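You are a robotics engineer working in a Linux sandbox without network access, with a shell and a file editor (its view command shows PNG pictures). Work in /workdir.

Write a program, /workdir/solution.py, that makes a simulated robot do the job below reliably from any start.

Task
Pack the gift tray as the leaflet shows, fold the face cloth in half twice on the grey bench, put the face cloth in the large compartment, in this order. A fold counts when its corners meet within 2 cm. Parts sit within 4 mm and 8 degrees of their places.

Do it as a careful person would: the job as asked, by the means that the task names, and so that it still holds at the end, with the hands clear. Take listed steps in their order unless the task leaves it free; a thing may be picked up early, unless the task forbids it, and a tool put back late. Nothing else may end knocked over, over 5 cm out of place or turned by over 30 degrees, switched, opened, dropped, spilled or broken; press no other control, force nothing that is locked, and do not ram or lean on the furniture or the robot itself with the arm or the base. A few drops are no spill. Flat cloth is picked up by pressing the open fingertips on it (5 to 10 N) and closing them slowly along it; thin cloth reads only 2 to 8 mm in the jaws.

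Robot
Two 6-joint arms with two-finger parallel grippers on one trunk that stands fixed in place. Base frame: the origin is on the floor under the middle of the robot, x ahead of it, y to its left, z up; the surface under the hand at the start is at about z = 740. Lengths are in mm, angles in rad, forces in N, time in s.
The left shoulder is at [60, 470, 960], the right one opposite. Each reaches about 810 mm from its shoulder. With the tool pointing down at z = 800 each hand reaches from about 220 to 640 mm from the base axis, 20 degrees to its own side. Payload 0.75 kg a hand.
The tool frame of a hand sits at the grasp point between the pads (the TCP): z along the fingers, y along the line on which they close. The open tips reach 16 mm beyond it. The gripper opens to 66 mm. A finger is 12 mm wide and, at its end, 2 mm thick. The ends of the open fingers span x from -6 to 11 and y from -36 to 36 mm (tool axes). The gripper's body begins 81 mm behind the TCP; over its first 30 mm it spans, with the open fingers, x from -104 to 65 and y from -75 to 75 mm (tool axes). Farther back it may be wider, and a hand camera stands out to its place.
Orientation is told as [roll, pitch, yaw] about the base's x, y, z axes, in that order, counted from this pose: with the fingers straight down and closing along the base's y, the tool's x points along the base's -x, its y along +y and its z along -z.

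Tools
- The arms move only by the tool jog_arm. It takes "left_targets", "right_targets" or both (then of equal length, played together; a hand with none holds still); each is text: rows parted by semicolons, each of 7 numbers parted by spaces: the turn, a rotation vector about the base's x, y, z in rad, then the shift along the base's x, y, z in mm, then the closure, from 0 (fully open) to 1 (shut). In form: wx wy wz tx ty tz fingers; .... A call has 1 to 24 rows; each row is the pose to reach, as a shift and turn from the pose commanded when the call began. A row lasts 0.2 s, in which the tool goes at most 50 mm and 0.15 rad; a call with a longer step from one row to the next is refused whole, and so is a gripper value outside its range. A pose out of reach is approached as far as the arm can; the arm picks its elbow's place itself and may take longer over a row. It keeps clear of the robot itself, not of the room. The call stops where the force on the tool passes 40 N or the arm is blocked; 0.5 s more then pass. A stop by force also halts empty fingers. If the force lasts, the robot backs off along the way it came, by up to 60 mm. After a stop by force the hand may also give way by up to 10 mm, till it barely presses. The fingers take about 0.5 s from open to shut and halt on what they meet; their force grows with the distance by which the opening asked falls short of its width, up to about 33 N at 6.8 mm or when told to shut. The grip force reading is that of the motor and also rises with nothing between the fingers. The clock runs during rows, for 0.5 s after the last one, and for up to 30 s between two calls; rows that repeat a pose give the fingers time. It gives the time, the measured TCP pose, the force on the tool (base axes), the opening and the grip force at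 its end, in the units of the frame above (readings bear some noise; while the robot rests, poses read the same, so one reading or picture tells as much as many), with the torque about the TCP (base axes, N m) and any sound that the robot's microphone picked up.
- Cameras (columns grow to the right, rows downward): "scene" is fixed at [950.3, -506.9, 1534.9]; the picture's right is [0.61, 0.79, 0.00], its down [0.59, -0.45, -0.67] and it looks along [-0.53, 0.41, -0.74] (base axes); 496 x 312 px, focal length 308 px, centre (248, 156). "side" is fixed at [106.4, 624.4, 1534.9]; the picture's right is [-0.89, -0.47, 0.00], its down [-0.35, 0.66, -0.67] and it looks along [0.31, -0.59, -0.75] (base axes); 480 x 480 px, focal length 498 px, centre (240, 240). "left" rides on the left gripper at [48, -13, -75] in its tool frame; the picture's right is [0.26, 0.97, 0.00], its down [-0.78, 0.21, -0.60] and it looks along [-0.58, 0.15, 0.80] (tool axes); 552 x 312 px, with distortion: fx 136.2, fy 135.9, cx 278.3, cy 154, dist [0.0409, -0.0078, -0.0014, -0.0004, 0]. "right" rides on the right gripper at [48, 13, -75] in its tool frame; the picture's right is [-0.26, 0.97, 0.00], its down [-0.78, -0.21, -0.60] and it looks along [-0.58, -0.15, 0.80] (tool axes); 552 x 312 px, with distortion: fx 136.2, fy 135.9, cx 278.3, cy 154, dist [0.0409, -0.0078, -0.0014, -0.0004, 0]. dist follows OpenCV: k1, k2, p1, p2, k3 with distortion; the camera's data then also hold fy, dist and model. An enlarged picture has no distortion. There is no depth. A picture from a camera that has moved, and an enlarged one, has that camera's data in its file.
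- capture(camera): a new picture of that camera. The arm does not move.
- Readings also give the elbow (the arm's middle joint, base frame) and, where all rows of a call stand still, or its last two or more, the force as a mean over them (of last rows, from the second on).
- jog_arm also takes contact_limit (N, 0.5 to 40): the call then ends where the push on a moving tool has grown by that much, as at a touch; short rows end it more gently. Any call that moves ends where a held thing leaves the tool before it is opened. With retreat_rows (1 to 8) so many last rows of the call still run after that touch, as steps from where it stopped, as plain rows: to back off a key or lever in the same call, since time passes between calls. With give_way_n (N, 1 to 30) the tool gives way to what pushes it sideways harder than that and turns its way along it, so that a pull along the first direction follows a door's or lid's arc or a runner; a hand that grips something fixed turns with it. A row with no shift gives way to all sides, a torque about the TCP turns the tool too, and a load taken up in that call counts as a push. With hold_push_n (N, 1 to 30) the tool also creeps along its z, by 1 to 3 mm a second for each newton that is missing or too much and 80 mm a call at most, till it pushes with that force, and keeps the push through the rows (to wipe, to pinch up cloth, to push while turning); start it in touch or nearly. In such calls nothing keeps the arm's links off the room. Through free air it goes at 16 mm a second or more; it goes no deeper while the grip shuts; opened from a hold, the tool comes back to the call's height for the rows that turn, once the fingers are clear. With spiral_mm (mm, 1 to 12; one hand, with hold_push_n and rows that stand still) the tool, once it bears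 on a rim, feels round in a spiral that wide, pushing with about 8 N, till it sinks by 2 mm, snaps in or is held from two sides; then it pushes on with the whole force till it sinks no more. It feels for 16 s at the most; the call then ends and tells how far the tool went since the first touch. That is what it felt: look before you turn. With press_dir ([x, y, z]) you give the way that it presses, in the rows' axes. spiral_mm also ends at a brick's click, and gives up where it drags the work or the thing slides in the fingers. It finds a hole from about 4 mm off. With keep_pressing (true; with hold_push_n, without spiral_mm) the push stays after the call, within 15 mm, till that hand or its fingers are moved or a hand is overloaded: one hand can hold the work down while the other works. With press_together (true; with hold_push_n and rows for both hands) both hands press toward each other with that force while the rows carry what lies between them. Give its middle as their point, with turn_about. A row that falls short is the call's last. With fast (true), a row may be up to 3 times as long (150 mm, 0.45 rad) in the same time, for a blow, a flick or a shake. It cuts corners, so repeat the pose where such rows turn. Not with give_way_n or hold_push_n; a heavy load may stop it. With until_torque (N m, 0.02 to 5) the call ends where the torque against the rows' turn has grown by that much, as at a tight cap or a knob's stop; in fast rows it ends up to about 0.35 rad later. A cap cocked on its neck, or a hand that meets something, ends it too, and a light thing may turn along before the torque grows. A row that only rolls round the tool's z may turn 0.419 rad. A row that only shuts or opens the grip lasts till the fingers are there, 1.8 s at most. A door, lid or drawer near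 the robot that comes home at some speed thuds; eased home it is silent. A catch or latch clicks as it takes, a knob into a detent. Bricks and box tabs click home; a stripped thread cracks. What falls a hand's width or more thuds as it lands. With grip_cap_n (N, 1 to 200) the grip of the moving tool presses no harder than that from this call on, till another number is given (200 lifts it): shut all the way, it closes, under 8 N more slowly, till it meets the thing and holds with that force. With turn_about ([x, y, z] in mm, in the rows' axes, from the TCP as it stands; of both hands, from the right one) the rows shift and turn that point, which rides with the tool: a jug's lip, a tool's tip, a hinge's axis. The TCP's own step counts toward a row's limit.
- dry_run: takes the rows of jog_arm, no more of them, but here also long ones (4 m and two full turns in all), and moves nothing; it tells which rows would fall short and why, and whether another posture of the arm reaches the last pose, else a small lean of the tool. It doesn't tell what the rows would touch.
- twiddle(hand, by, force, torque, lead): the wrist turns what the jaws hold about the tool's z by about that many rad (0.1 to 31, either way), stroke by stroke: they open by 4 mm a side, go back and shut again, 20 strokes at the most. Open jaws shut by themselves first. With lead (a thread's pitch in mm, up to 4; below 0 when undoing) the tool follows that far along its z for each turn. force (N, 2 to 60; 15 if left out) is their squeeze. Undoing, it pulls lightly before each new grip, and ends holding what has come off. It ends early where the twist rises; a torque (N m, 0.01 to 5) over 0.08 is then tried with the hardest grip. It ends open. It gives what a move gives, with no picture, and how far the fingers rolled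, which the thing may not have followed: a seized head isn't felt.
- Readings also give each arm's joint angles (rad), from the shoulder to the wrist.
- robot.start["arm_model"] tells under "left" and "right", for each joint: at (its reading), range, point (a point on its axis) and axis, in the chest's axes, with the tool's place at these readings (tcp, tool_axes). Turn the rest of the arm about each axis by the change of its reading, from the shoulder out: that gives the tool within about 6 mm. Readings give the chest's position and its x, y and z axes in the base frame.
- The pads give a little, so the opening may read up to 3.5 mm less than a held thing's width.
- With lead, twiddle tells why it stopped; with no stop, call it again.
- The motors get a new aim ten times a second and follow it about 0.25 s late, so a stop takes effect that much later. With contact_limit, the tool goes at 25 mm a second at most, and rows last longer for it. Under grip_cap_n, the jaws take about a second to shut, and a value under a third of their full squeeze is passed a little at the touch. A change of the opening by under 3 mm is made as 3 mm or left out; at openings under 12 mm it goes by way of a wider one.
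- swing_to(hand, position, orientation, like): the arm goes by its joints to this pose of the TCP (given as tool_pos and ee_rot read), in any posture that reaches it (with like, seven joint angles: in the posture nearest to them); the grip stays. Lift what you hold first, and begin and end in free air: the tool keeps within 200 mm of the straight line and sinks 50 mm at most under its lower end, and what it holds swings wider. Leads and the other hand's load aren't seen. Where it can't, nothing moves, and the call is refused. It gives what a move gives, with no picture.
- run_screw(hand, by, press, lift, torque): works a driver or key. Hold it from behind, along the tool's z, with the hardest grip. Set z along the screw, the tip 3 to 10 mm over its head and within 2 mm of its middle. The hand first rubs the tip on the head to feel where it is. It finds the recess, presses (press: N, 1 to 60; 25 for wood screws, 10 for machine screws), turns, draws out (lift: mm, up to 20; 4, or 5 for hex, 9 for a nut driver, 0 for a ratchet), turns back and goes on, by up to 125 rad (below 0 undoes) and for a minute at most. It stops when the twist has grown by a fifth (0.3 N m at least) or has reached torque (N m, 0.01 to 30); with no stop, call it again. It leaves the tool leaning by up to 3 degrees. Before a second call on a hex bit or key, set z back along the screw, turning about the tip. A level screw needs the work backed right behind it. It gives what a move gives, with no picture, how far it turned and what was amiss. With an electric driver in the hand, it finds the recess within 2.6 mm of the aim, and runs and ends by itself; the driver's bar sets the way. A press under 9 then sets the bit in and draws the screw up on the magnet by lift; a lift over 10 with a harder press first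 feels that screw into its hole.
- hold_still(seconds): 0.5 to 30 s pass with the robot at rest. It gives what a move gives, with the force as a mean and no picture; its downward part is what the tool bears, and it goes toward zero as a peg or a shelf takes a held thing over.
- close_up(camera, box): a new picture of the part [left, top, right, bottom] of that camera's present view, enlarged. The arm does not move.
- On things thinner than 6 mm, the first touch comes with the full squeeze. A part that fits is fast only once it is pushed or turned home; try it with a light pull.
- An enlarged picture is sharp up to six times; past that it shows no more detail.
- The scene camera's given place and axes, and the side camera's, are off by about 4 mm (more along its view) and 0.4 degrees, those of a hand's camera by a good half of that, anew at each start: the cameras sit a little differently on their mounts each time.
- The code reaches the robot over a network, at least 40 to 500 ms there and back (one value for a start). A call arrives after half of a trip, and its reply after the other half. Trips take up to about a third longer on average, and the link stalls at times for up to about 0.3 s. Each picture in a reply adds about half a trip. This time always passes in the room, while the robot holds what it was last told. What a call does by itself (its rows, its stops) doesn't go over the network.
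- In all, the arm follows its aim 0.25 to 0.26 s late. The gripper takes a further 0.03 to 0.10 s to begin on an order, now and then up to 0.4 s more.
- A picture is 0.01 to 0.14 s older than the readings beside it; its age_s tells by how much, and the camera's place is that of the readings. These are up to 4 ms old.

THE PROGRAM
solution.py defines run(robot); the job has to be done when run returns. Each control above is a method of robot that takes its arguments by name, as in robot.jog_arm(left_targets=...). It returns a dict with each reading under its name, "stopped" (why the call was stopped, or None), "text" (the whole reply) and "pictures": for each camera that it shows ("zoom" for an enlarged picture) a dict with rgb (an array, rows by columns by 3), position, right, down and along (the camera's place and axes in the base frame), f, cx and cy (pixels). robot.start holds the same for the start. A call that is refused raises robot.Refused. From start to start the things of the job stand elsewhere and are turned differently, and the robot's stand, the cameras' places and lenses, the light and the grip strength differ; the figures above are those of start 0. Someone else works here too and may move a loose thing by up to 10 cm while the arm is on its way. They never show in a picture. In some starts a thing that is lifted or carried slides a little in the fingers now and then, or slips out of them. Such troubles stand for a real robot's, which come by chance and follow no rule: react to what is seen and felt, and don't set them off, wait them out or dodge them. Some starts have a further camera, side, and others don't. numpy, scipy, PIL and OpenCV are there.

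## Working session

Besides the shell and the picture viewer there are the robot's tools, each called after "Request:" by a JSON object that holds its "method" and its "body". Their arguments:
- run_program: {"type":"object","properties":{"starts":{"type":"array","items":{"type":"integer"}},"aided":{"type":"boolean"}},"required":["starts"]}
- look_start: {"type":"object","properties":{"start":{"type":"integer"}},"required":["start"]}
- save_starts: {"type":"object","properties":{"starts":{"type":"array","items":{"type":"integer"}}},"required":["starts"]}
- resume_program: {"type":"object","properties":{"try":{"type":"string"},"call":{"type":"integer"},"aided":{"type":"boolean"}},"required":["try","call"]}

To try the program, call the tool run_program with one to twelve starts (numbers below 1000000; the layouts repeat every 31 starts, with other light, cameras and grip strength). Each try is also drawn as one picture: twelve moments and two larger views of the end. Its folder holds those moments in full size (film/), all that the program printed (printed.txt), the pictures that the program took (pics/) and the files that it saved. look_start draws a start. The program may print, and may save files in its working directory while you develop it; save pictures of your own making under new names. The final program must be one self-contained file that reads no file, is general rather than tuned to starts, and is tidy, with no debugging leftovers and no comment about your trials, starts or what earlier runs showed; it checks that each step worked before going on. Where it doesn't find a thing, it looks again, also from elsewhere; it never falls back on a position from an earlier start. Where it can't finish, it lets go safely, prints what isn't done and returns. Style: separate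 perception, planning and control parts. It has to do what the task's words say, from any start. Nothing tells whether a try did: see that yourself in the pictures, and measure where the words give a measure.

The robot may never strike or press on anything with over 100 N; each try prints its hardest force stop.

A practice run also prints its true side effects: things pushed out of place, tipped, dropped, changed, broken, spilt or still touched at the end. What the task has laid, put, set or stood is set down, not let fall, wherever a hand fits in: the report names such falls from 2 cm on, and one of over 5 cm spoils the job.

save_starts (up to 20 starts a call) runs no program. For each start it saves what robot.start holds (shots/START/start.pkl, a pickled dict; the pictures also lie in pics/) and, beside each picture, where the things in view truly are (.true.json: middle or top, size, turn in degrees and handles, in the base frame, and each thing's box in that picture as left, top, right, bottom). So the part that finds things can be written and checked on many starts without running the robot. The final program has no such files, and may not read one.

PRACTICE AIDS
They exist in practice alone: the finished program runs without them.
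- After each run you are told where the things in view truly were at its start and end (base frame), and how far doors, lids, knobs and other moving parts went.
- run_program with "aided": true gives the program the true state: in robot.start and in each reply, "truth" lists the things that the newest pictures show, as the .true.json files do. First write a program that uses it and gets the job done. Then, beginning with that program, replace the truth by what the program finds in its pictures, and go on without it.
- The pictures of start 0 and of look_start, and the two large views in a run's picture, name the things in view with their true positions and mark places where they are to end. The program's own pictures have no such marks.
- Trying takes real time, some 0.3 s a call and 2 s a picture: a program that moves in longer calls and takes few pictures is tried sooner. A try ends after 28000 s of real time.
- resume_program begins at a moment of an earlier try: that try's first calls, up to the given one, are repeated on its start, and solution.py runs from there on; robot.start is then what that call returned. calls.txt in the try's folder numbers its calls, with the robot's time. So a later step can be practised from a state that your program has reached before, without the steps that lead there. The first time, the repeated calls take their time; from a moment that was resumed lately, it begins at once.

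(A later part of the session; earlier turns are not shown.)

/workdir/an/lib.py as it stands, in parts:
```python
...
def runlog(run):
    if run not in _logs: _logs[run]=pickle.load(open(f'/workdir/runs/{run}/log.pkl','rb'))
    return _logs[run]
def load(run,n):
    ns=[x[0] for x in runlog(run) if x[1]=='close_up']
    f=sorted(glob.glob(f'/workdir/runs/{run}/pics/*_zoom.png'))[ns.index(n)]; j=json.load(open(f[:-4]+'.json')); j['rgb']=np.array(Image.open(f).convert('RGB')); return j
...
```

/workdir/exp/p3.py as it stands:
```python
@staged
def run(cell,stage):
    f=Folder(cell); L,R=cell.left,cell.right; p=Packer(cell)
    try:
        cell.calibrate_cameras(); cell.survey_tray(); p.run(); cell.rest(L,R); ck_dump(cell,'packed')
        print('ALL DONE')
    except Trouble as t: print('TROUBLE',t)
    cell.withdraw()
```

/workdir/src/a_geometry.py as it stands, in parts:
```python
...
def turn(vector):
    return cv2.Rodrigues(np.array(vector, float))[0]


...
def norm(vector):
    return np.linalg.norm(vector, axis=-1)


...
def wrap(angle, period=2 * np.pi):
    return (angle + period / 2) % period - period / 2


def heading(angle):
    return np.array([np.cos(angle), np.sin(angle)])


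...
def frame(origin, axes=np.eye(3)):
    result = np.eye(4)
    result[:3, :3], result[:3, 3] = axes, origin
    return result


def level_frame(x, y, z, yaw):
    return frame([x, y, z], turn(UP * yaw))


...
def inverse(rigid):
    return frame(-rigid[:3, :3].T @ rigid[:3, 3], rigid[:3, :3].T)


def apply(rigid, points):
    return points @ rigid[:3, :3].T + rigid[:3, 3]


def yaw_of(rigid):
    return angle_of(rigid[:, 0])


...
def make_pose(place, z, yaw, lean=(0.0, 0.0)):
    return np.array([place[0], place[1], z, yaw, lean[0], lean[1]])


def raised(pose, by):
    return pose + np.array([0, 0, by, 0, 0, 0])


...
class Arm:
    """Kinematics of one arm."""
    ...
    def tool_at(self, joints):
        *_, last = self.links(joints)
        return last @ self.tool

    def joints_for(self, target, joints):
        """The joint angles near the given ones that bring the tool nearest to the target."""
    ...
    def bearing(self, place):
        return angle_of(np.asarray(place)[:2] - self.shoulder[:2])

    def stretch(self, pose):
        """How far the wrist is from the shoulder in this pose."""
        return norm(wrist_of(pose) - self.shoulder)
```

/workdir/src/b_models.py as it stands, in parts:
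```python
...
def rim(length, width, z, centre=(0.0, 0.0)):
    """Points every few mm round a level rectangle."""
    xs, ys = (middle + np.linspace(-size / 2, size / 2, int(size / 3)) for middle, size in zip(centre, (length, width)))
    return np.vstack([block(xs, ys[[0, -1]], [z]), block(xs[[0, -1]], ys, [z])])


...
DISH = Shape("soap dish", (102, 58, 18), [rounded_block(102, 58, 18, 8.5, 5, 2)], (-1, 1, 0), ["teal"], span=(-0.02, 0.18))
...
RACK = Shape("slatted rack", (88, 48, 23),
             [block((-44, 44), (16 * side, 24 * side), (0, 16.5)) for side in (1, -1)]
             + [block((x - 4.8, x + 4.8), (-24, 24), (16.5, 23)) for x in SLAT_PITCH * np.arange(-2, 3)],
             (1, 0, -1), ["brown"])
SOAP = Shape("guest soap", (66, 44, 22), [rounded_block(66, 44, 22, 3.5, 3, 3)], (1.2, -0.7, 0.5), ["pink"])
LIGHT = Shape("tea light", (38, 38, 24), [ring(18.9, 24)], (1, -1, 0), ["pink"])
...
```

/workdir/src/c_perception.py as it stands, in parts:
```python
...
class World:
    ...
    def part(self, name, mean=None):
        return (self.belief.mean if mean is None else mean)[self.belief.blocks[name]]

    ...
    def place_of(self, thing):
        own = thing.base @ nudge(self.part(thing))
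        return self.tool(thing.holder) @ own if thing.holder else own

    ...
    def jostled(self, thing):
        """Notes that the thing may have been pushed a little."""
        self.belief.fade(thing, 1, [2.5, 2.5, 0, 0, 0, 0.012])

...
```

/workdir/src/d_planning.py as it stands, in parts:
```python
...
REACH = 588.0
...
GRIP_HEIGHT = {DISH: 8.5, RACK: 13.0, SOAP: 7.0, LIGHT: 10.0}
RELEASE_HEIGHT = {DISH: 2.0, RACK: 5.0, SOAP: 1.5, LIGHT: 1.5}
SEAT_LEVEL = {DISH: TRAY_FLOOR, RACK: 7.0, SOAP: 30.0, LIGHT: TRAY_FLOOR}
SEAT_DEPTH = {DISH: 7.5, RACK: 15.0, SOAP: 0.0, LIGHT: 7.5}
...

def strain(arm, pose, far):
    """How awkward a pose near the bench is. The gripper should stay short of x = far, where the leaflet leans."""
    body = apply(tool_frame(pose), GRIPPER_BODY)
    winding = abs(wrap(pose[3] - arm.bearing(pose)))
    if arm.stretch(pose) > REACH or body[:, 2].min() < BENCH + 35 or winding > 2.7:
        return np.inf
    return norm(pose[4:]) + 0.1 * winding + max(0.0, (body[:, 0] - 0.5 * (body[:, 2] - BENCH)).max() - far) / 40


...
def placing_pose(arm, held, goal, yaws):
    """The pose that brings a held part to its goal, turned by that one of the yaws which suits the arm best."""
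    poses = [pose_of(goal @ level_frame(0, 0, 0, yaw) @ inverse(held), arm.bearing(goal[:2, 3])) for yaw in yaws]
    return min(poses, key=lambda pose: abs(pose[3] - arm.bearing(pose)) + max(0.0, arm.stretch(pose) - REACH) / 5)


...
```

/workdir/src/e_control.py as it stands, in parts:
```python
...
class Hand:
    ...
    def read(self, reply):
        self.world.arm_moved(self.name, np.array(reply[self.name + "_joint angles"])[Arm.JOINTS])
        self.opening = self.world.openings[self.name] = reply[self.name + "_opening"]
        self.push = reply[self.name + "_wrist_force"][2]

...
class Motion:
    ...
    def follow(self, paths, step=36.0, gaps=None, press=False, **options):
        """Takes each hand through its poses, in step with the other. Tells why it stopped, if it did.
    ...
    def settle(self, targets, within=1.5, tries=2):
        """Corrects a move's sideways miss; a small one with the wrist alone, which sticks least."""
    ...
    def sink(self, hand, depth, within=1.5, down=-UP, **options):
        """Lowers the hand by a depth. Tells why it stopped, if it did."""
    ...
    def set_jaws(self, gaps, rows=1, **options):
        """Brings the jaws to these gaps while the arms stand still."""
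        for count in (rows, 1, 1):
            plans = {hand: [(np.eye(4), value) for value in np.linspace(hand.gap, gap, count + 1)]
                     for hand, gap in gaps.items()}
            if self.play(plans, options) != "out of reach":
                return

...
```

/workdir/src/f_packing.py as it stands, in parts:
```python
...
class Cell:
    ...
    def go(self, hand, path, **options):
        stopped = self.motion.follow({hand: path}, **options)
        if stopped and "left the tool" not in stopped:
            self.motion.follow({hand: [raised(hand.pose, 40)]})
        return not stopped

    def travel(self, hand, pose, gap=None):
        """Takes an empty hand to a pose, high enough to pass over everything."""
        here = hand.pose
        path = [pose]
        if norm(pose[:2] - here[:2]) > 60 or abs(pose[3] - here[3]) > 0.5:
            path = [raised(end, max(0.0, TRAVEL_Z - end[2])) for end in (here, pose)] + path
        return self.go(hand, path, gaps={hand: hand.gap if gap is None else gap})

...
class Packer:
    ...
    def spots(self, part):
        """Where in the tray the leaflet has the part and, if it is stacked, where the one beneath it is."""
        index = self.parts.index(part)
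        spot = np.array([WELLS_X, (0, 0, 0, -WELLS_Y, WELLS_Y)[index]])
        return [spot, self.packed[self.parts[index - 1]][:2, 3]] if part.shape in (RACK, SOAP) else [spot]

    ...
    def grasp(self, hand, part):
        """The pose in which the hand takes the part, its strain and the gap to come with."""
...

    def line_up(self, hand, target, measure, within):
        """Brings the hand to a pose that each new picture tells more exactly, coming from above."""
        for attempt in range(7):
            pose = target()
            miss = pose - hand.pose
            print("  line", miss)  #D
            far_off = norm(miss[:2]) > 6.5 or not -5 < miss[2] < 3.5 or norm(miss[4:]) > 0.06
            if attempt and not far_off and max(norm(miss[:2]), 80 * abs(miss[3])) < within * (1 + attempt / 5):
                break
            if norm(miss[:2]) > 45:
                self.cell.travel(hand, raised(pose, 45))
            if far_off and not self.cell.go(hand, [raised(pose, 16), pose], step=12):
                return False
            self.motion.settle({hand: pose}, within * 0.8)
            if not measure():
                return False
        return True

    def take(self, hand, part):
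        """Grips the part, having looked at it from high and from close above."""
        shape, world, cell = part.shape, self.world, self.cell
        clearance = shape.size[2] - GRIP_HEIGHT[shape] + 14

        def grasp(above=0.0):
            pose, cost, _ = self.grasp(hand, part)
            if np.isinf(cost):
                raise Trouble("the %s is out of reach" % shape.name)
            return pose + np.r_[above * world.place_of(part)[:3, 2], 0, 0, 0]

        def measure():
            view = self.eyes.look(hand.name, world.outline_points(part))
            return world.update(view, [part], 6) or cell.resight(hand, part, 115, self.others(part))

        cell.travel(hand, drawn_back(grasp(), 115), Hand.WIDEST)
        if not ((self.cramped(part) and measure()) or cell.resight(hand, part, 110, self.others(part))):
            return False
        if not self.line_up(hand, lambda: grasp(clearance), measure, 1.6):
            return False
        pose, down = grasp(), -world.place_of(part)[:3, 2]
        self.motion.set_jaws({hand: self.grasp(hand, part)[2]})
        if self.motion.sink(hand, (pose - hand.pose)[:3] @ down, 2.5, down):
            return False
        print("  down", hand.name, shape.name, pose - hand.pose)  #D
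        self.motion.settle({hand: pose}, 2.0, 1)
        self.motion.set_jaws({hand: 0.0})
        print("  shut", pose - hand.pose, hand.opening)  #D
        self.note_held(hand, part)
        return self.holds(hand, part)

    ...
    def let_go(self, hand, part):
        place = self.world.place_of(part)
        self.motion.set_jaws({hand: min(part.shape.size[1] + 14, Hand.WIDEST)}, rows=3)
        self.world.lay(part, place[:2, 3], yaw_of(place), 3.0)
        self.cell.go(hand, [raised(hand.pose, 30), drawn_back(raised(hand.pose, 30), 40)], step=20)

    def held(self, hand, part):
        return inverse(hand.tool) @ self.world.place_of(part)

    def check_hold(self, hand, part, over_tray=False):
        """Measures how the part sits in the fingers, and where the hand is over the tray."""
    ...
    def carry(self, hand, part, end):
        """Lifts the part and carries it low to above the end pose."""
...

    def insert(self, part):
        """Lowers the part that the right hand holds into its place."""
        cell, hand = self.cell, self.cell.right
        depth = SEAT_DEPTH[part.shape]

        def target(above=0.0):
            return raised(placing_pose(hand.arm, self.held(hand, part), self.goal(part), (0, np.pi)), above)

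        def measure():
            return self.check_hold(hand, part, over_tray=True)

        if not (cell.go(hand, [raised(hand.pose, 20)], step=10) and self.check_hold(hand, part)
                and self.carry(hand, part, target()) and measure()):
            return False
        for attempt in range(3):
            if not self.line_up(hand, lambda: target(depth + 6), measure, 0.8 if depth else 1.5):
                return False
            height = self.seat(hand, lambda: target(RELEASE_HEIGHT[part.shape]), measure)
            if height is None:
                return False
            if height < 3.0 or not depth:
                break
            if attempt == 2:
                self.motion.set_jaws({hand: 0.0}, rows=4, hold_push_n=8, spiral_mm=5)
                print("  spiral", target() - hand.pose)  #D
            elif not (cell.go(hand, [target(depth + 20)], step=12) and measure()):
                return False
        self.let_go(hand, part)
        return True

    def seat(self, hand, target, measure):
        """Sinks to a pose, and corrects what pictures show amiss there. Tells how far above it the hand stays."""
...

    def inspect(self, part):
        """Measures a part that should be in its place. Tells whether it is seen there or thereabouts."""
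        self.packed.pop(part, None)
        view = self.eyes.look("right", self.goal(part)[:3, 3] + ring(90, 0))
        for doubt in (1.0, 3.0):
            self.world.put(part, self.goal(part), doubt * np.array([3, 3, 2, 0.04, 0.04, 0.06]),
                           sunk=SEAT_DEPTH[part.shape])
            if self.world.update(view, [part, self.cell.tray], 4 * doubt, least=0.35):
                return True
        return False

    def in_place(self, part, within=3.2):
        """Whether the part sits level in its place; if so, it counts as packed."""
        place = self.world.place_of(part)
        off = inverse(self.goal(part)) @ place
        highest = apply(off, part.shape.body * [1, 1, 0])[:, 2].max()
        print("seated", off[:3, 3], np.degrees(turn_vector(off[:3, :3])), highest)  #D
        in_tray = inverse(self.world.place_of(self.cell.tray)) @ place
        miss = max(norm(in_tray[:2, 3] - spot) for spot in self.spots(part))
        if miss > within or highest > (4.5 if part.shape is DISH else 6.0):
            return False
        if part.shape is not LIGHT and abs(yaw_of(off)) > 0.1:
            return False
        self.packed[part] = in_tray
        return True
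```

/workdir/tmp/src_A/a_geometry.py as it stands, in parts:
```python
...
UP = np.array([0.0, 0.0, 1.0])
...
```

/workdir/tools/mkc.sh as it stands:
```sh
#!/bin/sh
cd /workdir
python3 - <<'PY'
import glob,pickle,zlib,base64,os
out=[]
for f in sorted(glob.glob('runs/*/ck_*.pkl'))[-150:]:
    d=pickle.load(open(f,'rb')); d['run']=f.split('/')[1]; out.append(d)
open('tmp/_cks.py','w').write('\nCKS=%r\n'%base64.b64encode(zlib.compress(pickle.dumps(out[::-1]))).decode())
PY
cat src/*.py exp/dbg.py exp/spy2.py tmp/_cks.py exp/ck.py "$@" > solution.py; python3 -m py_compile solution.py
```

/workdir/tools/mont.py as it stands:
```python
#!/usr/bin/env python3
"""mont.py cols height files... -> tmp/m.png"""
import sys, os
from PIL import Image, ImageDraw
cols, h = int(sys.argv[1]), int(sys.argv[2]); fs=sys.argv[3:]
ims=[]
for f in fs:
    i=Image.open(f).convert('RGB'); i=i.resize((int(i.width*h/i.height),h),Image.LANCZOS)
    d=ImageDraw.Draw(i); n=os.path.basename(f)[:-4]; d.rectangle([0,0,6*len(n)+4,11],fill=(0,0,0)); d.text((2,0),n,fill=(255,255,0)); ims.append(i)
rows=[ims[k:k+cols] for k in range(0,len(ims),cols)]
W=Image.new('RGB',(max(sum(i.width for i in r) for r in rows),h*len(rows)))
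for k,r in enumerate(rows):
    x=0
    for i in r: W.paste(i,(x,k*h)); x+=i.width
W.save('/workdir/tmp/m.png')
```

```bash
cd /workdir; cat > an/jm.py <<'E'
exec(open('/workdir/an/lib.py').read())
run=sys.argv[1]; a,b=int(sys.argv[2]),int(sys.argv[3]); hand=sys.argv[4] if len(sys.argv)>4 else 'right'
L=runlog(run); st=pickle.load(open(glob.glob('/workdir/shots/%d/start.pkl'%(int(run.split('start')[1])%31))[0],'rb'))
arm=Arm(st['arm_model'][hand],np.array(st['chest position']))
q=None
for n,name,k,r in L:
    if hand+'_joint angles' not in r: continue
    q2=np.array(r[hand+'_joint angles'])[Arm.JOINTS]
    if a<=n<=b and hand+'_targets' in k:
        rows=np.array([[float(x) for x in t.split()] for t in k[hand+'_targets'].split(';')]); T=arm.tool_at(q)
        cq=[(arm.joints_for(frame(T[:3,3]+w[3:6],turn(w[:3])@T[:3,:3]),q)-q)*1000 for w in rows]
        print(n,len(rows),'cmd',rows[-1,3:6].round(1),'got',(arm.tool_at(q2)[:3,3]-T[:3,3]).round(1),'| dq first',cq[0].round(0),'last',cq[-1].round(0),'got',((q2-q)*1000).round(0),'F',r[hand+'_wrist_force'],(r['stopped'] or '')[:12])
    q=q2
E
python3 an/jm.py 049_start2 94 150
```

```text
94 8 cmd [  4.2  -5.5 -85.3] got [  3.5  -1.2 -80.4] | dq first [  0.  13.  31.  -0. -45.   0.] last [ -14.  123.  100.    1. -238.   15.] got [  -7.  118.   89.   -2. -231.    9.] F [1.2, 2.0, 3.5] 
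95 1 cmd [-2.7 -2.1 -0. ] got [-3.3 -2.6 -1.5] | dq first [ -0.  -0.   0.   8.  16. -16.] last [ -0.  -0.   0.   8.  16. -16.] got [  0.   2.   2.  10.  14. -12.] F [-2.1, -3.4, 1.2] 
96 1 cmd [ 4.5  3.8 -0. ] got [ 4.1  3.7 -0.4] | dq first [  0.   0.   0. -13. -28.  12.] last [  0.   0.   0. -13. -28.  12.] got [ -2.   0.   2.  -5. -30.   7.] F [0.6, 1.8, 2.9] 
98 1 cmd [-5.  -3.2 -0. ] got [-2.8 -3.4 -1. ] | dq first [ -0.  -0.  -0.  17.  26. -13.] last [ -0.  -0.  -0.  17.  26. -13.] got [ 0.  2.  0.  5. 20. -4.] F [1.8, 0.4, 1.2] 
99 1 cmd [ 1.7  3.6 -0. ] got [-1.3  0.8 -0.9] | dq first [ -0.   0.   0.   2. -20.  -1.] last [ -0.   0.   0.   2. -20.  -1.] got [ 0.  2.  0.  9. -2. -5.] F [-4.1, -6.6, 2.5] 
101 1 cmd [0. 0. 0.] got [0. 0. 0.] | dq first [0. 0. 0. 0. 0. 0.] last [0. 0. 0. 0. 0. 0.] got [0. 0. 0. 0. 0. 0.] F [-3.8, -5.7, 2.3] 
102 4 cmd [ -0.   -0.3 -21.3] got [  3.5   3.4 -17.4] | dq first [  0.  10.   2.  -0. -12.   0.] last [ -0.  42.   5.  -0. -47.   0.] got [ -2.  36.   1.  -2. -58.   0.] F [1.4, 2.5, 2.7] 
103 1 cmd [-8.1 -3.7 -2.4] got [-7.8 -5.1 -3.9] | dq first [10.  3.  3.  3. 26. -0.] last [10.  3.  3.  3. 26. -0.] got [ 9.  6.  4.  0. 28. -2.] F [-2.1, -2.9, 2.6] 
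104 1 cmd [ 8.3  3.9 -0.1] got [6.2 4.1 0. ] | dq first [  0.   0.  -0. -35. -37.  32.] last [  0.   0.  -0. -35. -37.  32.] got [  0.   0.   0. -22. -33.  21.] F [0.9, 2.0, 2.5] 
105 1 cmd [0. 0. 0.] got [ 0.9 -0.3 -0.5] | dq first [0. 0. 0. 0. 0. 0.] last [0. 0. 0. 0. 0. 0.] got [ 0.  1.  0. -6. -2.  4.] F [-0.5, -1.0, 6.0] 
106 2 cmd [ 3.9  7.  37.5] got [-1.1 -1.1 13.2] | dq first [ -0. -48. -17.   0.  34.   0.] last [  0. -67. -20.  -0.  57.   0.] got [  2. -22. -11.  -3.  49.   3.] F [-0.6, -0.3, -4.8] 
108 12 cmd [  40.9 -304.6   20.2] got [  42.5 -294.    38.3] | dq first [  0. -53.  -6.  -0.  60.  -9.] last [-663. -487.  807.    3. -329. -662.] got [-657. -533.  784.   63. -272. -703.] F [6.7, 4.0, -3.5] 
110 3 cmd [ -8.5  -4.2 -30.8] got [ -3.8  -5.  -21. ] | dq first [ 16.  37.  19. -41. -24.  34.] last [ 16.  87.  27. -42. -82.  26.] got [  7.  51.  32. -41. -82.  24.] F [0.7, 2.3, 3.1] 
111 1 cmd [-1.   2.4  0. ] got [-0.5  2.   0. ] | dq first [ 0.  0.  0. 23.  0. -3.] last [ 0.  0.  0. 23.  0. -3.] got [ 2.  0.  0. 13. -2. -3.] F [1.6, 0.8, 2.4] 
112 1 cmd [-1.9 -2.7 -0.1] got [-1.2 -1.2 -0.8] | dq first [ -0.  -0.  -0. -15.  14.  14.] last [ -0.  -0.  -0. -15.  14.  14.] got [-2.  2.  1.  0.  4.  5.] F [1.8, 1.7, 1.5] 
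114 1 cmd [2.5 2.6 0.1] got [-1.1  0.2 -0.4] | dq first [ -0.   0.   0.  13. -17. -18.] last [ -0.   0.   0.  13. -17. -18.] got [ 2.  0.  2.  0.  0. -4.] F [-0.1, -0.5, 4.2] 
115 1 cmd [ 2.2 -0.5  0. ] got [ 2.1  0.3 -0.2] | dq first [ -0.   0.   0. -12.  -9.  -0.] last [ -0.   0.   0. -12.  -9.  -0.] got [ -2.   1.   0.   0. -11. -10.] F [-1.3, 0.4, 2.7] 
117 3 cmd [ -0.5   0.9 -16. ] got [ 5.9  1.9 -7.1] | dq first [  0.  17.   2.   0. -19.  -0.] last [  0.  51.   6.  12. -57.  -2.] got [ -1.  25.   0.  -2. -52.   2.] F [-0.4, 0.3, 8.2] stopped in r
119 2 cmd [-2.  -1.1 26.4] got [-8.9 -3.7 16.7] | dq first [ -9. -48. -11.  20.  59. -20.] last [-14. -81. -16.  32. 112. -33.] got [-11. -56.  -3.  28. 101. -23.] F [-1.2, -0.5, -6.6] 
121 3 cmd [ -4.5  -1.8 -21.1] got [ 6.   2.1 -5.8] | dq first [ -1. -16.  -9.   5.  16. -15.] last [ -1.  65.  12.   9. -56. -19.] got [ -5.  24.  -6.  12. -37. -30.] F [1.5, 1.6, 4.0] 
122 1 cmd [-5.  -1.4 -0.1] got [-4.8 -0.8 -1.6] | dq first [ 0. -0. -0.  4. 26. 10.] last [ 0. -0. -0.  4. 26. 10.] got [ 0.  4.  2.  9. 16.  4.] F [-0.4, -0.7, 2.9] 
123 1 cmd [ 4.6 -0.1 -0. ] got [ 3.3 -0.7  0. ] | dq first [ -0.   0.   0. -15. -22. -11.] last [ -0.   0.   0. -15. -22. -11.] got [ -2.   0.   0. -11. -14.  -5.] F [1.5, 0.9, 4.3] 
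125 1 cmd [-4.2  1.   0. ] got [-2.6  0.3 -0.3] | dq first [ 0. -0.  0. 21. 18.  0.] last [ 0. -0.  0. 21. 18.  0.] got [ 0.  0.  2. 11.  7. -2.] F [2.5, 0.7, 0.6] 
126 1 cmd [3.2 1.2 0. ] got [0. 0. 0.] | dq first [  0.   0.   0.  -0. -17.   0.] last [  0.   0.   0.  -0. -17.   0.] got [0. 0. 0. 0. 0. 0.] F [-1.5, 0.0, 3.1] 
128 1 cmd [1.1 0.4 0. ] got [ 1.6  0.6 -0.6] | dq first [ 0.  0. -0. -0. -6.  0.] last [ 0.  0. -0. -0. -6.  0.] got [  0.   2.   0.   0. -10.   0.] F [-0.5, -0.5, 3.2] 
130 3 cmd [ -0.1  -0.1 -17.5] got [ 6.3  1.6 -8.3] | dq first [ -0.  18.   3.   2. -21.  -2.] last [  0.  56.   7.   6. -63.  -7.] got [ -3.  28.   2.   5. -60.  -4.] F [-1.9, -2.1, 22.0] 
131 1 cmd [-9.7 -0.2 -6. ] got [-4.1  1.1 -3.8] | dq first [11. 17.  3.  1. 21. -2.] last [11. 17.  3.  1. 21. -2.] got [ 7. 12.  1.  5.  4. -1.] F [0.4, -3.7, 22.6] 
133 2 cmd [ 8.7 -1.8 33.6] got [-11.   -6.2  11.8] | dq first [-12. -63. -20. -11.  50.  -2.] last [-16. -96. -27. -10. 101.  -5.] got [ -4. -40.  -1. -12.  99.   0.] F [0.8, 0.1, -7.2] 
135 1 cmd [6.7 4.6 0.3] got [6.5 3.9 1.3] | dq first [ -1.  -1.  -0.  19. -39.   9.] last [ -1.  -1.  -0.  19. -39.   9.] got [ -3.  -2.  -4.  19. -26.   3.] F [-0.4, -0.1, -3.8] 
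136 1 cmd [-3.1 -3.  -0.2] got [-0.1 -1.2  0.3] | dq first [  1.   0.   0. -17.  19. -13.] last [  1.   0.   0. -17.  19. -13.] got [  0.   0.  -2. -10.   7. -12.] F [0.1, 0.2, -5.5] 
138 3 cmd [-10.1  -2.6 -16.8] got [-3.9 -1.3 -5.6] | dq first [-11. -35.  -1.  36.  40. -25.] last [-11.  47.  20.  45. -30. -36.] got [ -9.  12.  13.  28. -17. -24.] F [2.6, 1.3, 2.9] 
139 1 cmd [2.3 1.  0. ] got [ 1.1  0.7 -1.1] | dq first [  0.   0.   0.   3. -13.  -5.] last [  0.   0.   0.   3. -13.  -5.] got [ -4.   4.   0.  14.  -9. -20.] F [-0.2, -0.2, 3.5] 
140 1 cmd [ 1.7 -0.8 -0.1] got [ 1.9 -0.7 -0.4] | dq first [ -0.   0.   0. -11.  -7.  10.] last [ -0.   0.   0. -11.  -7.  10.] got [  0.   1.   0. -11.  -9.   7.] F [-0.4, -0.4, 3.1] 
142 1 cmd [-4.   1.1  0.1] got [-1.8  1.  -0.1] | dq first [ -0.  -0.  -0.  20.  18. -15.] last [ -0.  -0.  -0.  20.  18. -15.] got [ 0.  0.  1. 14.  5. -5.] F [-0.5, 0.0, 2.7] 
143 1 cmd [ 3.2 -0.7 -0.1] got [ 1.3 -0.8 -0.1] | dq first [ -0.   0.   0. -14. -14.  -2.] last [ -0.   0.   0. -14. -14.  -2.] got [  0.   0.   0. -10.  -5.  -3.] F [-1.3, -0.1, 3.4] 
145 2 cmd [ -0.4   0.9 -13.9] got [ 5.5  1.9 -5.4] | dq first [  0.  23.   3.  14. -25.  -5.] last [ -0.  45.   5.  19. -50. -11.] got [ -1.  18.   2.   8. -49.  -4.] F [-1.5, -4.5, 21.6] 
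146 1 cmd [-7.1 -3.7 -5.6] got [-3.6 -0.3 -2.7] | dq first [ -0.  18.   1. -11.  21.  -4.] last [ -0.  18.   1. -11.  21.  -4.] got [ 3.  9.  0.  0.  9. -3.] F [-4.4, -0.7, 24.6] 
148 4 cmd [0. 0. 0.] got [-8.4 -3.1 -8.1] | dq first [0. 0. 0. 0. 0. 0.] last [0. 0. 0. 0. 0. 0.] got [-10.  54. -45.  11. 100. -23.] F [2.2, 2.0, 8.8] stopped in r
149 3 cmd [0. 0. 0.] got [1.  0.6 1. ] | dq first [0. 0. 0. 0. 0. 0.] last [0. 0. 0. 0. 0. 0.] got [ 0. -4.  1.  2. -4.  0.] F [2.3, 2.0, 5.5] 
150 4 cmd [ 7.4 -2.4 76.3] got [ 1.2 -4.3 66. ] | dq first [ -0. -63. -11. -13.  58.  14.] last [ -14. -212.  -61.  -35.  256.   35.] got [ -11. -188.  -45.  -37.  243.   31.] F [-0.6, -0.4, -7.2] 
```

```bash
cd /workdir; python3 tools/mont.py 3 330 runs/049_start2/f116_*.jpg runs/049_start2/f118_*.jpg runs/049_start2/f147_*.jpg runs/049_start2/f151_*.jpg >/dev/null; python3 tools/mont.py 2 420 $(ls runs/049_start2/f116_*.jpg | tail -1) $(ls runs/049_start2/f132_*.jpg | tail -1) $(ls runs/049_start2/f147_*.jpg | tail -1) $(ls runs/049_start2/f151_*.jpg | tail -1)
```

```text
(no output)
```

View /workdir/tmp/m.png

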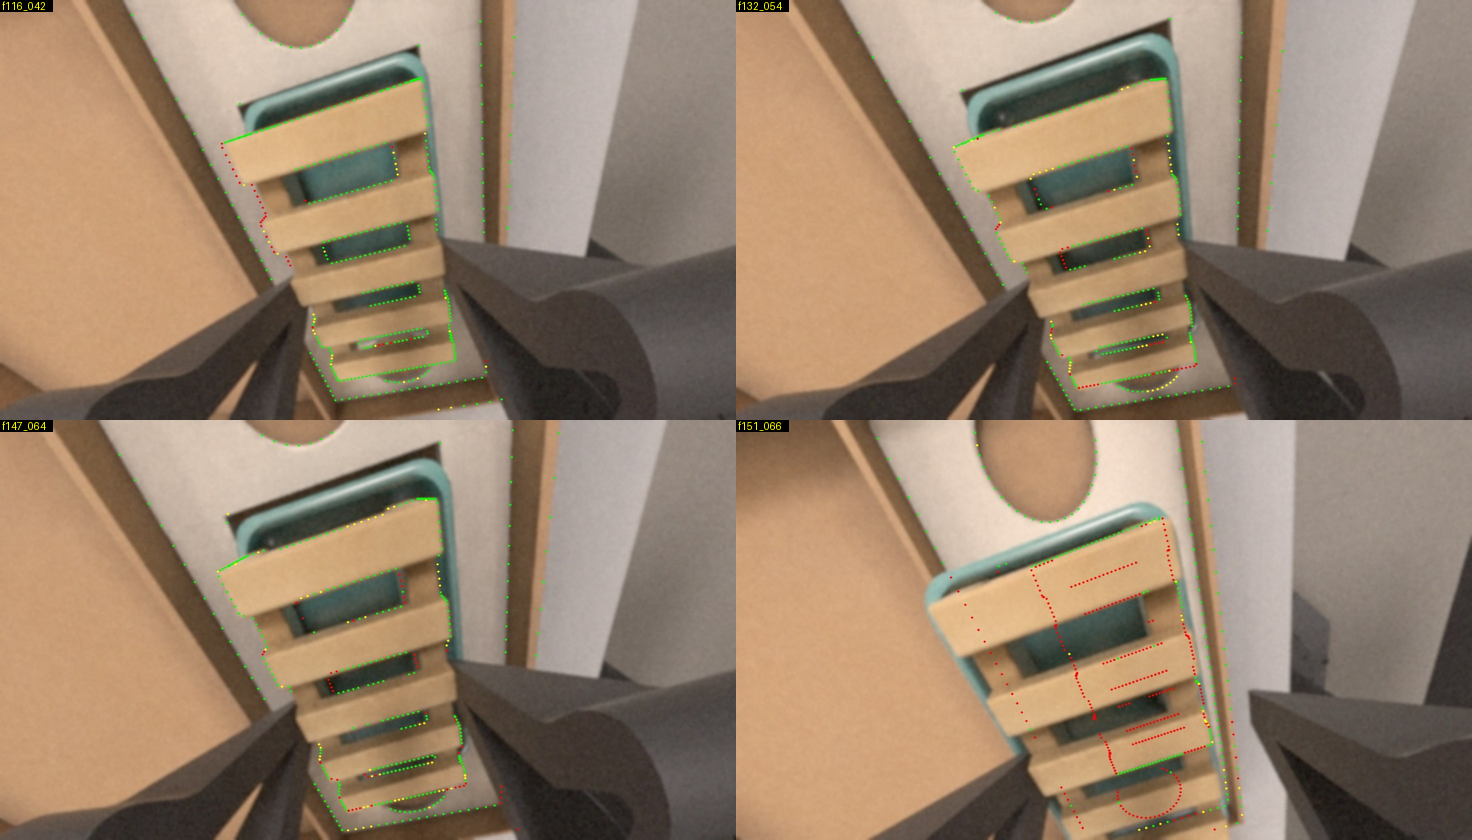

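```bash
cd /workdir; cat > exp/p4.py <<'E'
@staged
def run(cell,stage):
    R=cell.right; m=cell.motion; rng=np.random.default_rng(1); res={}
    for base in (make_pose((334,-352),815,np.pi/2),make_pose((384,-440),815,np.pi/2)):
        cell.travel(R,raised(base,30))
        for trial in range(4):
            for name in 'ABCD':
                pose=base+np.r_[rng.uniform(-3,3,2),0,rng.uniform(-.02,.02),0,0]
                via={'A':[0,0,16,0,0,0],'B':[0,0,16,0,0,0],'C':[0,8,16,.05,0,-.03],'D':[5,8,16,.05,0,-.03]}[name]
                out=[]
                for k in range(2):
                    if name!='A' or k==0: m.follow({R:[pose+via,pose]},step=12)
                    if name=='A': m.settle({R:pose},.64)
                    out.append(R.pose-pose)
                for k in range(2):
                    m.follow({R:[raised(R.pose,-8)]},step=7); out.append(R.pose-raised(pose,-8*(k+1)))
                print(name,*[o[:3].round(1) for o in out],out[-1][3:].round(3)); res.setdefault(name,[]).append(out)
    for name,o in res.items():
        o=np.array(o)[:,:,:2]; print(name,'mean',o.mean(0).ravel(),'rms',np.sqrt((o**2).sum(2).mean(0)),'max',norm(o).max(0))
E
tools/mkc.sh exp/p4.py
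```

```text
(no output)
```

Request:
{"method": "run_program", "body": {"starts": [2,6], "aided": true}}

```text
start 2: the program ran to its end; ended at 189 s after 139 calls; force stops 0; side effects: none; picture: runs/050_start2/film.png
truly, at the start (base frame, mm): soap dish middle [332.0, 244.0, 749.0], turned 38.0 degrees; slatted rack middle [315.0, 426.0, 751.0], turned 102.0 degrees; guest soap middle [497.0, 172.0, 751.0], turned -167.0 degrees; tea light middle [480.0, 304.0, 752.0], turned 33.0 degrees; tea light middle [517.0, 377.0, 752.0], turned 45.0 degrees; face cloth middle [439.0, -68.0, 761.0], its own corners [[454.0, 7.0, 746.0], [382.0, -65.0, 743.0], [433.0, -209.0, 743.0], [532.0, -2.0, 744.0]], 34% lying open; grey bench top [632.0, -52.0, 740.0], turned -90.0 degrees; large compartment top [477.0, -352.0, 744.0], turned -90.0 degrees; gift tray middle [427.0, -352.0, 754.0], turned -90.0 degrees
truly, at the end (base frame, mm): soap dish middle [332.0, 244.0, 749.0], turned 38.0 degrees; slatted rack middle [315.0, 426.0, 751.0], turned 102.0 degrees; guest soap middle [497.0, 172.0, 751.0], turned -167.0 degrees; tea light middle [480.0, 304.0, 752.0], turned 33.0 degrees; tea light middle [517.0, 377.0, 752.0], turned 45.0 degrees; face cloth middle [439.0, -68.0, 761.0], its own corners [[454.0, 7.0, 746.0], [382.0, -65.0, 743.0], [433.0, -209.0, 743.0], [532.0, -2.0, 744.0]], 34% lying open; grey bench top [632.0, -52.0, 740.0], turned -90.0 degrees; large compartment top [477.0, -352.0, 744.0], turned -90.0 degrees; gift tray middle [427.0, -352.0, 754.0], turned -90.0 degrees

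start 6: the program ran to its end; ended at 184 s after 146 calls; force stops 0; side effects: none; picture: runs/050_start6/film.png
truly, at the start (base frame, mm): soap dish middle [443.0, 152.0, 749.0], turned -110.0 degrees; slatted rack middle [340.0, 263.0, 751.0], turned -92.0 degrees; guest soap middle [519.0, 276.0, 751.0], turned -11.0 degrees; tea light middle [498.0, 359.0, 752.0], turned 132.0 degrees; tea light middle [503.0, 432.0, 752.0], turned 67.0 degrees; face cloth middle [460.0, -46.0, 762.0], its own corners [[503.0, 3.0, 743.0], [407.0, -23.0, 743.0], [407.0, -186.0, 743.0], [539.0, -3.0, 743.0]], 33% lying open; grey bench top [682.0, -52.0, 740.0], turned -90.0 degrees; large compartment top [527.0, -352.0, 744.0], turned -90.0 degrees; gift tray middle [477.0, -352.0, 754.0], turned -90.0 degrees
truly, at the end (base frame, mm): soap dish middle [443.0, 152.0, 749.0], turned -110.0 degrees; slatted rack middle [340.0, 263.0, 751.0], turned -92.0 degrees; guest soap middle [519.0, 276.0, 751.0], turned -11.0 degrees; tea light middle [498.0, 359.0, 752.0], turned 132.0 degrees; tea light middle [503.0, 432.0, 752.0], turned 67.0 degrees; face cloth middle [460.0, -46.0, 762.0], its own corners [[503.0, 3.0, 743.0], [407.0, -23.0, 743.0], [407.0, -186.0, 743.0], [539.0, -3.0, 743.0]], 33% lying open; grey bench top [682.0, -52.0, 740.0], turned -90.0 degrees; large compartment top [527.0, -352.0, 744.0], turned -90.0 degrees; gift tray middle [477.0, -352.0, 754.0], turned -90.0 degrees
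```

```bash
cd /workdir; sort -s -k1,1 runs/050_start2/out.txt; tail -5 runs/050_start6/out.txt
```

```text
A [-1.  -0.4 -2.1] [ 0.   0.1 -2.1] [ 1.9  1.  -1.2] [ 1.9  1.1 -1.6] [ 0.    0.01 -0.01]
A [-0.1  0.5  0.3] [-0.1  0.5  0.3] [-0.2  0.1  0.1] [ 0.5  0.4 -0.2] [-0.01 -0.    0.01]
A [ 0.2 -0.2 -0.1] [ 0.2 -0.2 -0.1] [-0.3 -0.4 -0.5] [-0.7 -0.8 -0.3] [-0.01 -0.01 -0.  ]
A [ 0.7 -0.2 -2.1] [ 0.7 -0.2 -2.1] [2.8 0.5 0.4] [3.2 0.9 0. ] [ 0.    0.02 -0.01]
A [ 0.  -0.6 -1.8] [ 0.  -0.6 -1.8] [ 1.6 -0.4 -1.2] [ 1.3 -0.3 -1.4] [ 0.01  0.   -0.01]
A [-0.1 -0.5  0.5] [-0.1 -0.5  0.5] [ 0.8 -0.4  0.6] [ 0.9 -0.5  0.7] [-0.   -0.    0.01]
A [-2.2 -0.2 -2.2] [ 1.5  0.2 -2.2] [3.6 0.2 0.4] [4.7 0.4 0.4] [-0.01  0.02 -0.01]
A [-0.7  0.4 -0.8] [-2.2 -0.1 -1. ] [0.9 0.9 0.2] [2.1 0.3 0.3] [-0.01  0.01  0.01]
A mean [-0.39 -0.16  0.   -0.1   1.39  0.2   1.74  0.19] rms [1.   1.03 1.97 2.42] max [2.17 2.17 3.62 4.75]
B [-0.4 -1.3  0.4] [0.8 0.7 0.6] [-0.2  1.  -0.4] [-0.1  1.1 -0.3] [ 0.01  0.   -0.01]
B [-0.2 -2.6  0.7] [-0.6  3.9 -0.2] [-0.7  4.  -0.2] [-0.9  3.8 -0.1] [-0.01  0.    0.01]
B [0.3 0.  0.6] [-0.1  1.5 -0.4] [ 0.7  1.2 -0.2] [ 0.5  1.1 -0.4] [-0.01  0.    0.01]
B [ 0.7 -0.9  0.4] [-0.8 -0.4  0.5] [-0.5 -0.3  0.6] [-0.9 -0.4 -0.8] [ 0.02  0.   -0.01]
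B [-0.5 -1.7  0.1] [ 0.1  1.3 -0.1] [-0.5  1.7 -0.5] [-0.   1.7  0.3] [ 0.   -0.   -0.01]
B [-0.7  1.4  0. ] [ 0.3 -0.5  0.1] [ 0.3 -0.6 -0.9] [-0.1 -0.6 -0.5] [-0.  0.  0.]
B [-1.   1.1  0.2] [ 0.7 -0.6  0.2] [ 1.2 -0.5 -0.4] [ 1.  -0.5  0. ] [-0.  0. -0.]
B [0.2 1.2 0.4] [-0.9 -0.2 -0.3] [-0.7 -0.2  0.1] [-0.5 -0.2 -0.3] [-0.01  0.    0.  ]
B mean [-0.21 -0.34 -0.06  0.71 -0.04  0.78 -0.13  0.75] rms [1.55 1.72 1.78 1.73] max [2.58 3.94 4.03 3.92]
C [ 0.4 -0.6  0.2] [-0.7 -0.4 -0.3] [-0.2 -0.2 -0.9] [-0.6 -0.4 -0.2] [-0.  0.  0.]
C [ 0.5 -1.   0.4] [ 0.5 -0.6 -0.2] [ 0.6 -1.  -1.1] [ 0.2 -1.2 -1.3] [-0. -0. -0.]
C [-0.5  0.5  0.6] [-0.8 -0.5 -0.6] [-0.2 -0.3 -0.5] [ 0.3 -0.7 -0.9] [-0.  0.  0.]
C [0.3 0.8 1.3] [ 0.6 -0.9 -0. ] [ 0.2 -1.4 -0.9] [ 0.9 -1.1 -0.5] [-0. -0.  0.]
C [-0.5 -1.6 -0.2] [-0.1  0.2 -0.3] [0.8 0.6 0.2] [ 0.7  0.6 -0. ] [0.01 0.   0.  ]
C [0.7 0.2 0.2] [ 0.1  0.5 -0.3] [-0.3 -0.2 -0.2] [-0.6 -0.2 -0.4] [0. 0. 0.]
C [-0.6 -0.4 -1.6] [ 0.4 -0.7  2. ] [-0.5 -0.8  1.2] [-0.1 -0.7  1.3] [ 0. -0. -0.]
C [-1.  -0.2 -0.6] [-0.3  0.1  0.9] [ 0.8 -0.3  0.1] [ 1.1 -0.2  0.3] [0.   0.01 0.  ]
C mean [-0.08 -0.27 -0.05 -0.29  0.16 -0.46  0.25 -0.52] rms [0.99 0.75 0.89 1.  ] max [1.71 1.06 1.41 1.45]
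D [0.1 0.4 0.4] [ 0.4  0.8 -0.6] [0.8 0.4 0.4] [ 0.4  0.2 -0.1] [-0.  0. -0.]
D [0.1 1.1 0.2] [ 0.1 -0.3  0.6] [ 0.4 -0.4  0.2] [ 0.2 -0.5  0.2] [-0.    0.01 -0.  ]
D [-1.   0.4  0.4] [1.5 0.3 0.5] [1.1 0.2 0.3] [0.9 0.1 0. ] [-0. -0.  0.]
D [-1.4  0.2 -0.4] [1.  0.1 0.6] [ 0.2 -0.2  0.3] [-0.  -0.3  0. ] [-0.01  0.    0.01]
D [-0.5  0.1 -0.2] [ 0.2 -0.2  0.9] [-0.4 -0.2 -1.1] [-0.2 -0.2 -0.8] [ 0. -0.  0.]
D [1.1 0.3 0.7] [-0.9  0.8 -0.7] [-1.7 -0.3 -0.7] [-1.3 -0.2 -1. ] [ 0.   -0.01  0.  ]
D [ 0.7 -0.3  0.7] [-0.2  0.  -0.2] [-0.3  0.3 -0.7] [-0.1  0.3 -0.9] [-0.   -0.01  0.  ]
D [-1.1  0.1  0.4] [ 0.9 -0.1  0.4] [ 1.6  0.2 -0.4] [ 1.   0.1 -0.3] [-0.    0.    0.01]
D mean [-0.26  0.27  0.37  0.19  0.22 -0.    0.1  -0.06] rms [0.99 0.91 1.01 0.73] max [1.38 1.49 1.69 1.31]
real 125 sim 189
A mean [-0.07  0.19 -0.51  0.01  0.89  0.14  0.84  0.12] rms [0.83 1.09 1.4  1.55] max [1.32 2.01 1.79 2.25]
B mean [-0.26  0.11  0.34 -0.21  0.66  0.03  0.23  0.09] rms [1.37 2.2  2.19 1.92] max [1.96 3.81 3.5  3.45]
C mean [-0.14  0.23 -0.01  0.08  0.04 -0.25 -0.03 -0.33] rms [1.36 1.32 1.05 1.18] max [1.93 1.81 1.62 1.5 ]
D mean [ 0.36  0.63 -0.08  0.42  0.16  0.02  0.02 -0.45] rms [1.23 0.89 0.52 1.02] max [1.99 1.83 0.85 1.38]
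real 123 sim 184
```

```bash
cd /workdir; python3 - <<'E'
p='src/d_planning.py'; s=open(p).read()
s=s.replace('''def strain(arm, pose, far):''','''def run_up(arm, pose):
    """A pose aslant above the given one. Coming from there, the joints' friction and play act alike each time."""
    outward, sideways = heading(arm.bearing(pose)), heading(arm.bearing(pose) + np.pi / 2)
    return pose + np.r_[np.clip(REACH - arm.stretch(pose), 0, 5) * outward + 8 * sideways, 16, 0.05, -0.03 * sideways]


def strain(arm, pose, far):''')
s=s.replace("RELEASE_HEIGHT = {DISH: 2.0, RACK: 5.0, SOAP: 1.5, LIGHT: 1.5}","RELEASE_HEIGHT = {DISH: 2.0, RACK: 5.0, SOAP: 2.0, LIGHT: 1.5}")
open(p,'w').write(s)
p='src/f_packing.py'; s=open(p).read()
a=s.index("    def line_up(self"); b=s.index("    def take(self")
s=s[:a]+'''    def line_up(self, hand, target, measure, within):
        """Brings the hand to a pose that each new picture tells more exactly, coming from above."""
        for attempt in range(7):
            pose = target()
            miss = pose - hand.pose
            print("  line", miss)  #D
            size = max(norm(miss[:2]), abs(miss[2]) / 2, 60 * abs(miss[3]), 30 * norm(miss[4:]))
            if attempt and size < within * (0.9 + attempt / 8):
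                break
            if norm(miss[:2]) > 45:
                self.cell.travel(hand, raised(pose, 45))
            if not (self.cell.go(hand, [run_up(hand.arm, pose), pose], step=12) and measure()):
                return False
        return True

'''+s[b:]
s=s.replace("lambda: grasp(clearance), measure, 1.6)","lambda: grasp(clearance), measure, 1.9)").replace("self.motion.settle({hand: pose}, 2.0, 1)\n        self.motion.set_jaws({hand: 0.0})","self.motion.settle({hand: pose}, 3.0, 1)\n        self.motion.set_jaws({hand: 0.0})")
a=s.index("    def insert(self, part):"); b=s.index("    def inspect(self, part):")
s=s[:a]+'''    def insert(self, part):
        """Lowers the part that the right hand holds into its place; anew, a little aside, if it stands on a rim."""
        cell, hand = self.cell, self.cell.right
        release = RELEASE_HEIGHT[part.shape]
        hover = SEAT_DEPTH[part.shape] + 6 if SEAT_DEPTH[part.shape] else release

        def target(above=0.0, aside=(0.0, 0.0)):
            return placing_pose(hand.arm, self.held(hand, part), self.goal(part), (0, np.pi)) + [*aside, above, 0, 0, 0]

        def measure():
            return self.check_hold(hand, part, over_tray=True)

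        if not (cell.go(hand, [raised(hand.pose, 20)], step=10) and self.check_hold(hand, part)
                and self.carry(hand, part, target()) and measure()):
            return False
        for attempt in range(6):
            aside = 1.4 * (attempt > 1) * heading(2.4 * attempt)
            if not self.line_up(hand, lambda: target(hover, aside), measure, 1.05):
                return False
            if hover > release:
                self.motion.sink(hand, hand.pose[2] - target(release)[2], 2.0, contact_limit=9 + 2 * attempt)
                self.world.jostled(cell.tray)
            print("  in", target(release) - hand.pose, hand.push)  #D
            if hand.pose[2] - target(release)[2] < 2.5 + attempt / 2 or hover == release:
                self.let_go(hand, part)
                return True
            if not (cell.go(hand, [raised(hand.pose, 25)], step=12) and measure()):
                return False
        return False

'''+s[b:]
a=s.index("    def in_place(self"); 
s=s[:a]+'''    def in_place(self, part, within=3.2):
        """Whether the part sits level in its place; if so, it counts as packed.

        Its distance is the least sure of what a picture tells, so it is moved along the line of sight to its level.
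        """
        from_base = inverse(self.world.place_of(self.cell.tray))
        place, goal = from_base @ self.world.place_of(part), from_base @ self.goal(part)
        highest = apply(place, part.shape.body * [1, 1, 0])[:, 2].max() - goal[2, 3]
        eye = (from_base @ self.cell.right.tool @ self.world.mounts["right"])[:3, 3]
        sight = apply(place, part.shape.size * UP) - eye
        spot = eye[:2] + sight[:2] * (goal[2, 3] + part.shape.size[2] - eye[2]) / sight[2]
        turned = 0.0 if part.shape is LIGHT else wrap(yaw_of(place) - yaw_of(goal))
        print("seated", spot - self.spots(part)[0], "raw", place[:3, 3] - [*self.spots(part)[0], goal[2, 3]], np.degrees(turned).round(1), highest.round(1))  #D
        if (norm(spot - self.spots(part)).max() > within or abs(turned) > 0.1
                or highest > (5.0 if part.shape is DISH else 6.0)):
            return False
        self.packed[part] = level_frame(*spot, goal[2, 3], yaw_of(goal) + turned)
        return True
'''
open(p,'w').write(s)
E
cat > tools/p.sh <<'E'
#!/bin/sh
sed 's/surprise//; s/   fit //' /workdir/runs/$1/out.txt | cut -c1-${2:-140} | grep -E "^  in|seated|STOP|not|LOST|REVIEW|TROUB|Error|real|down [lr]|NOTE|resight"
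E
chmod +x tools/p.sh; tools/mkc.sh exp/p3.py
```

```text
(no output)
```

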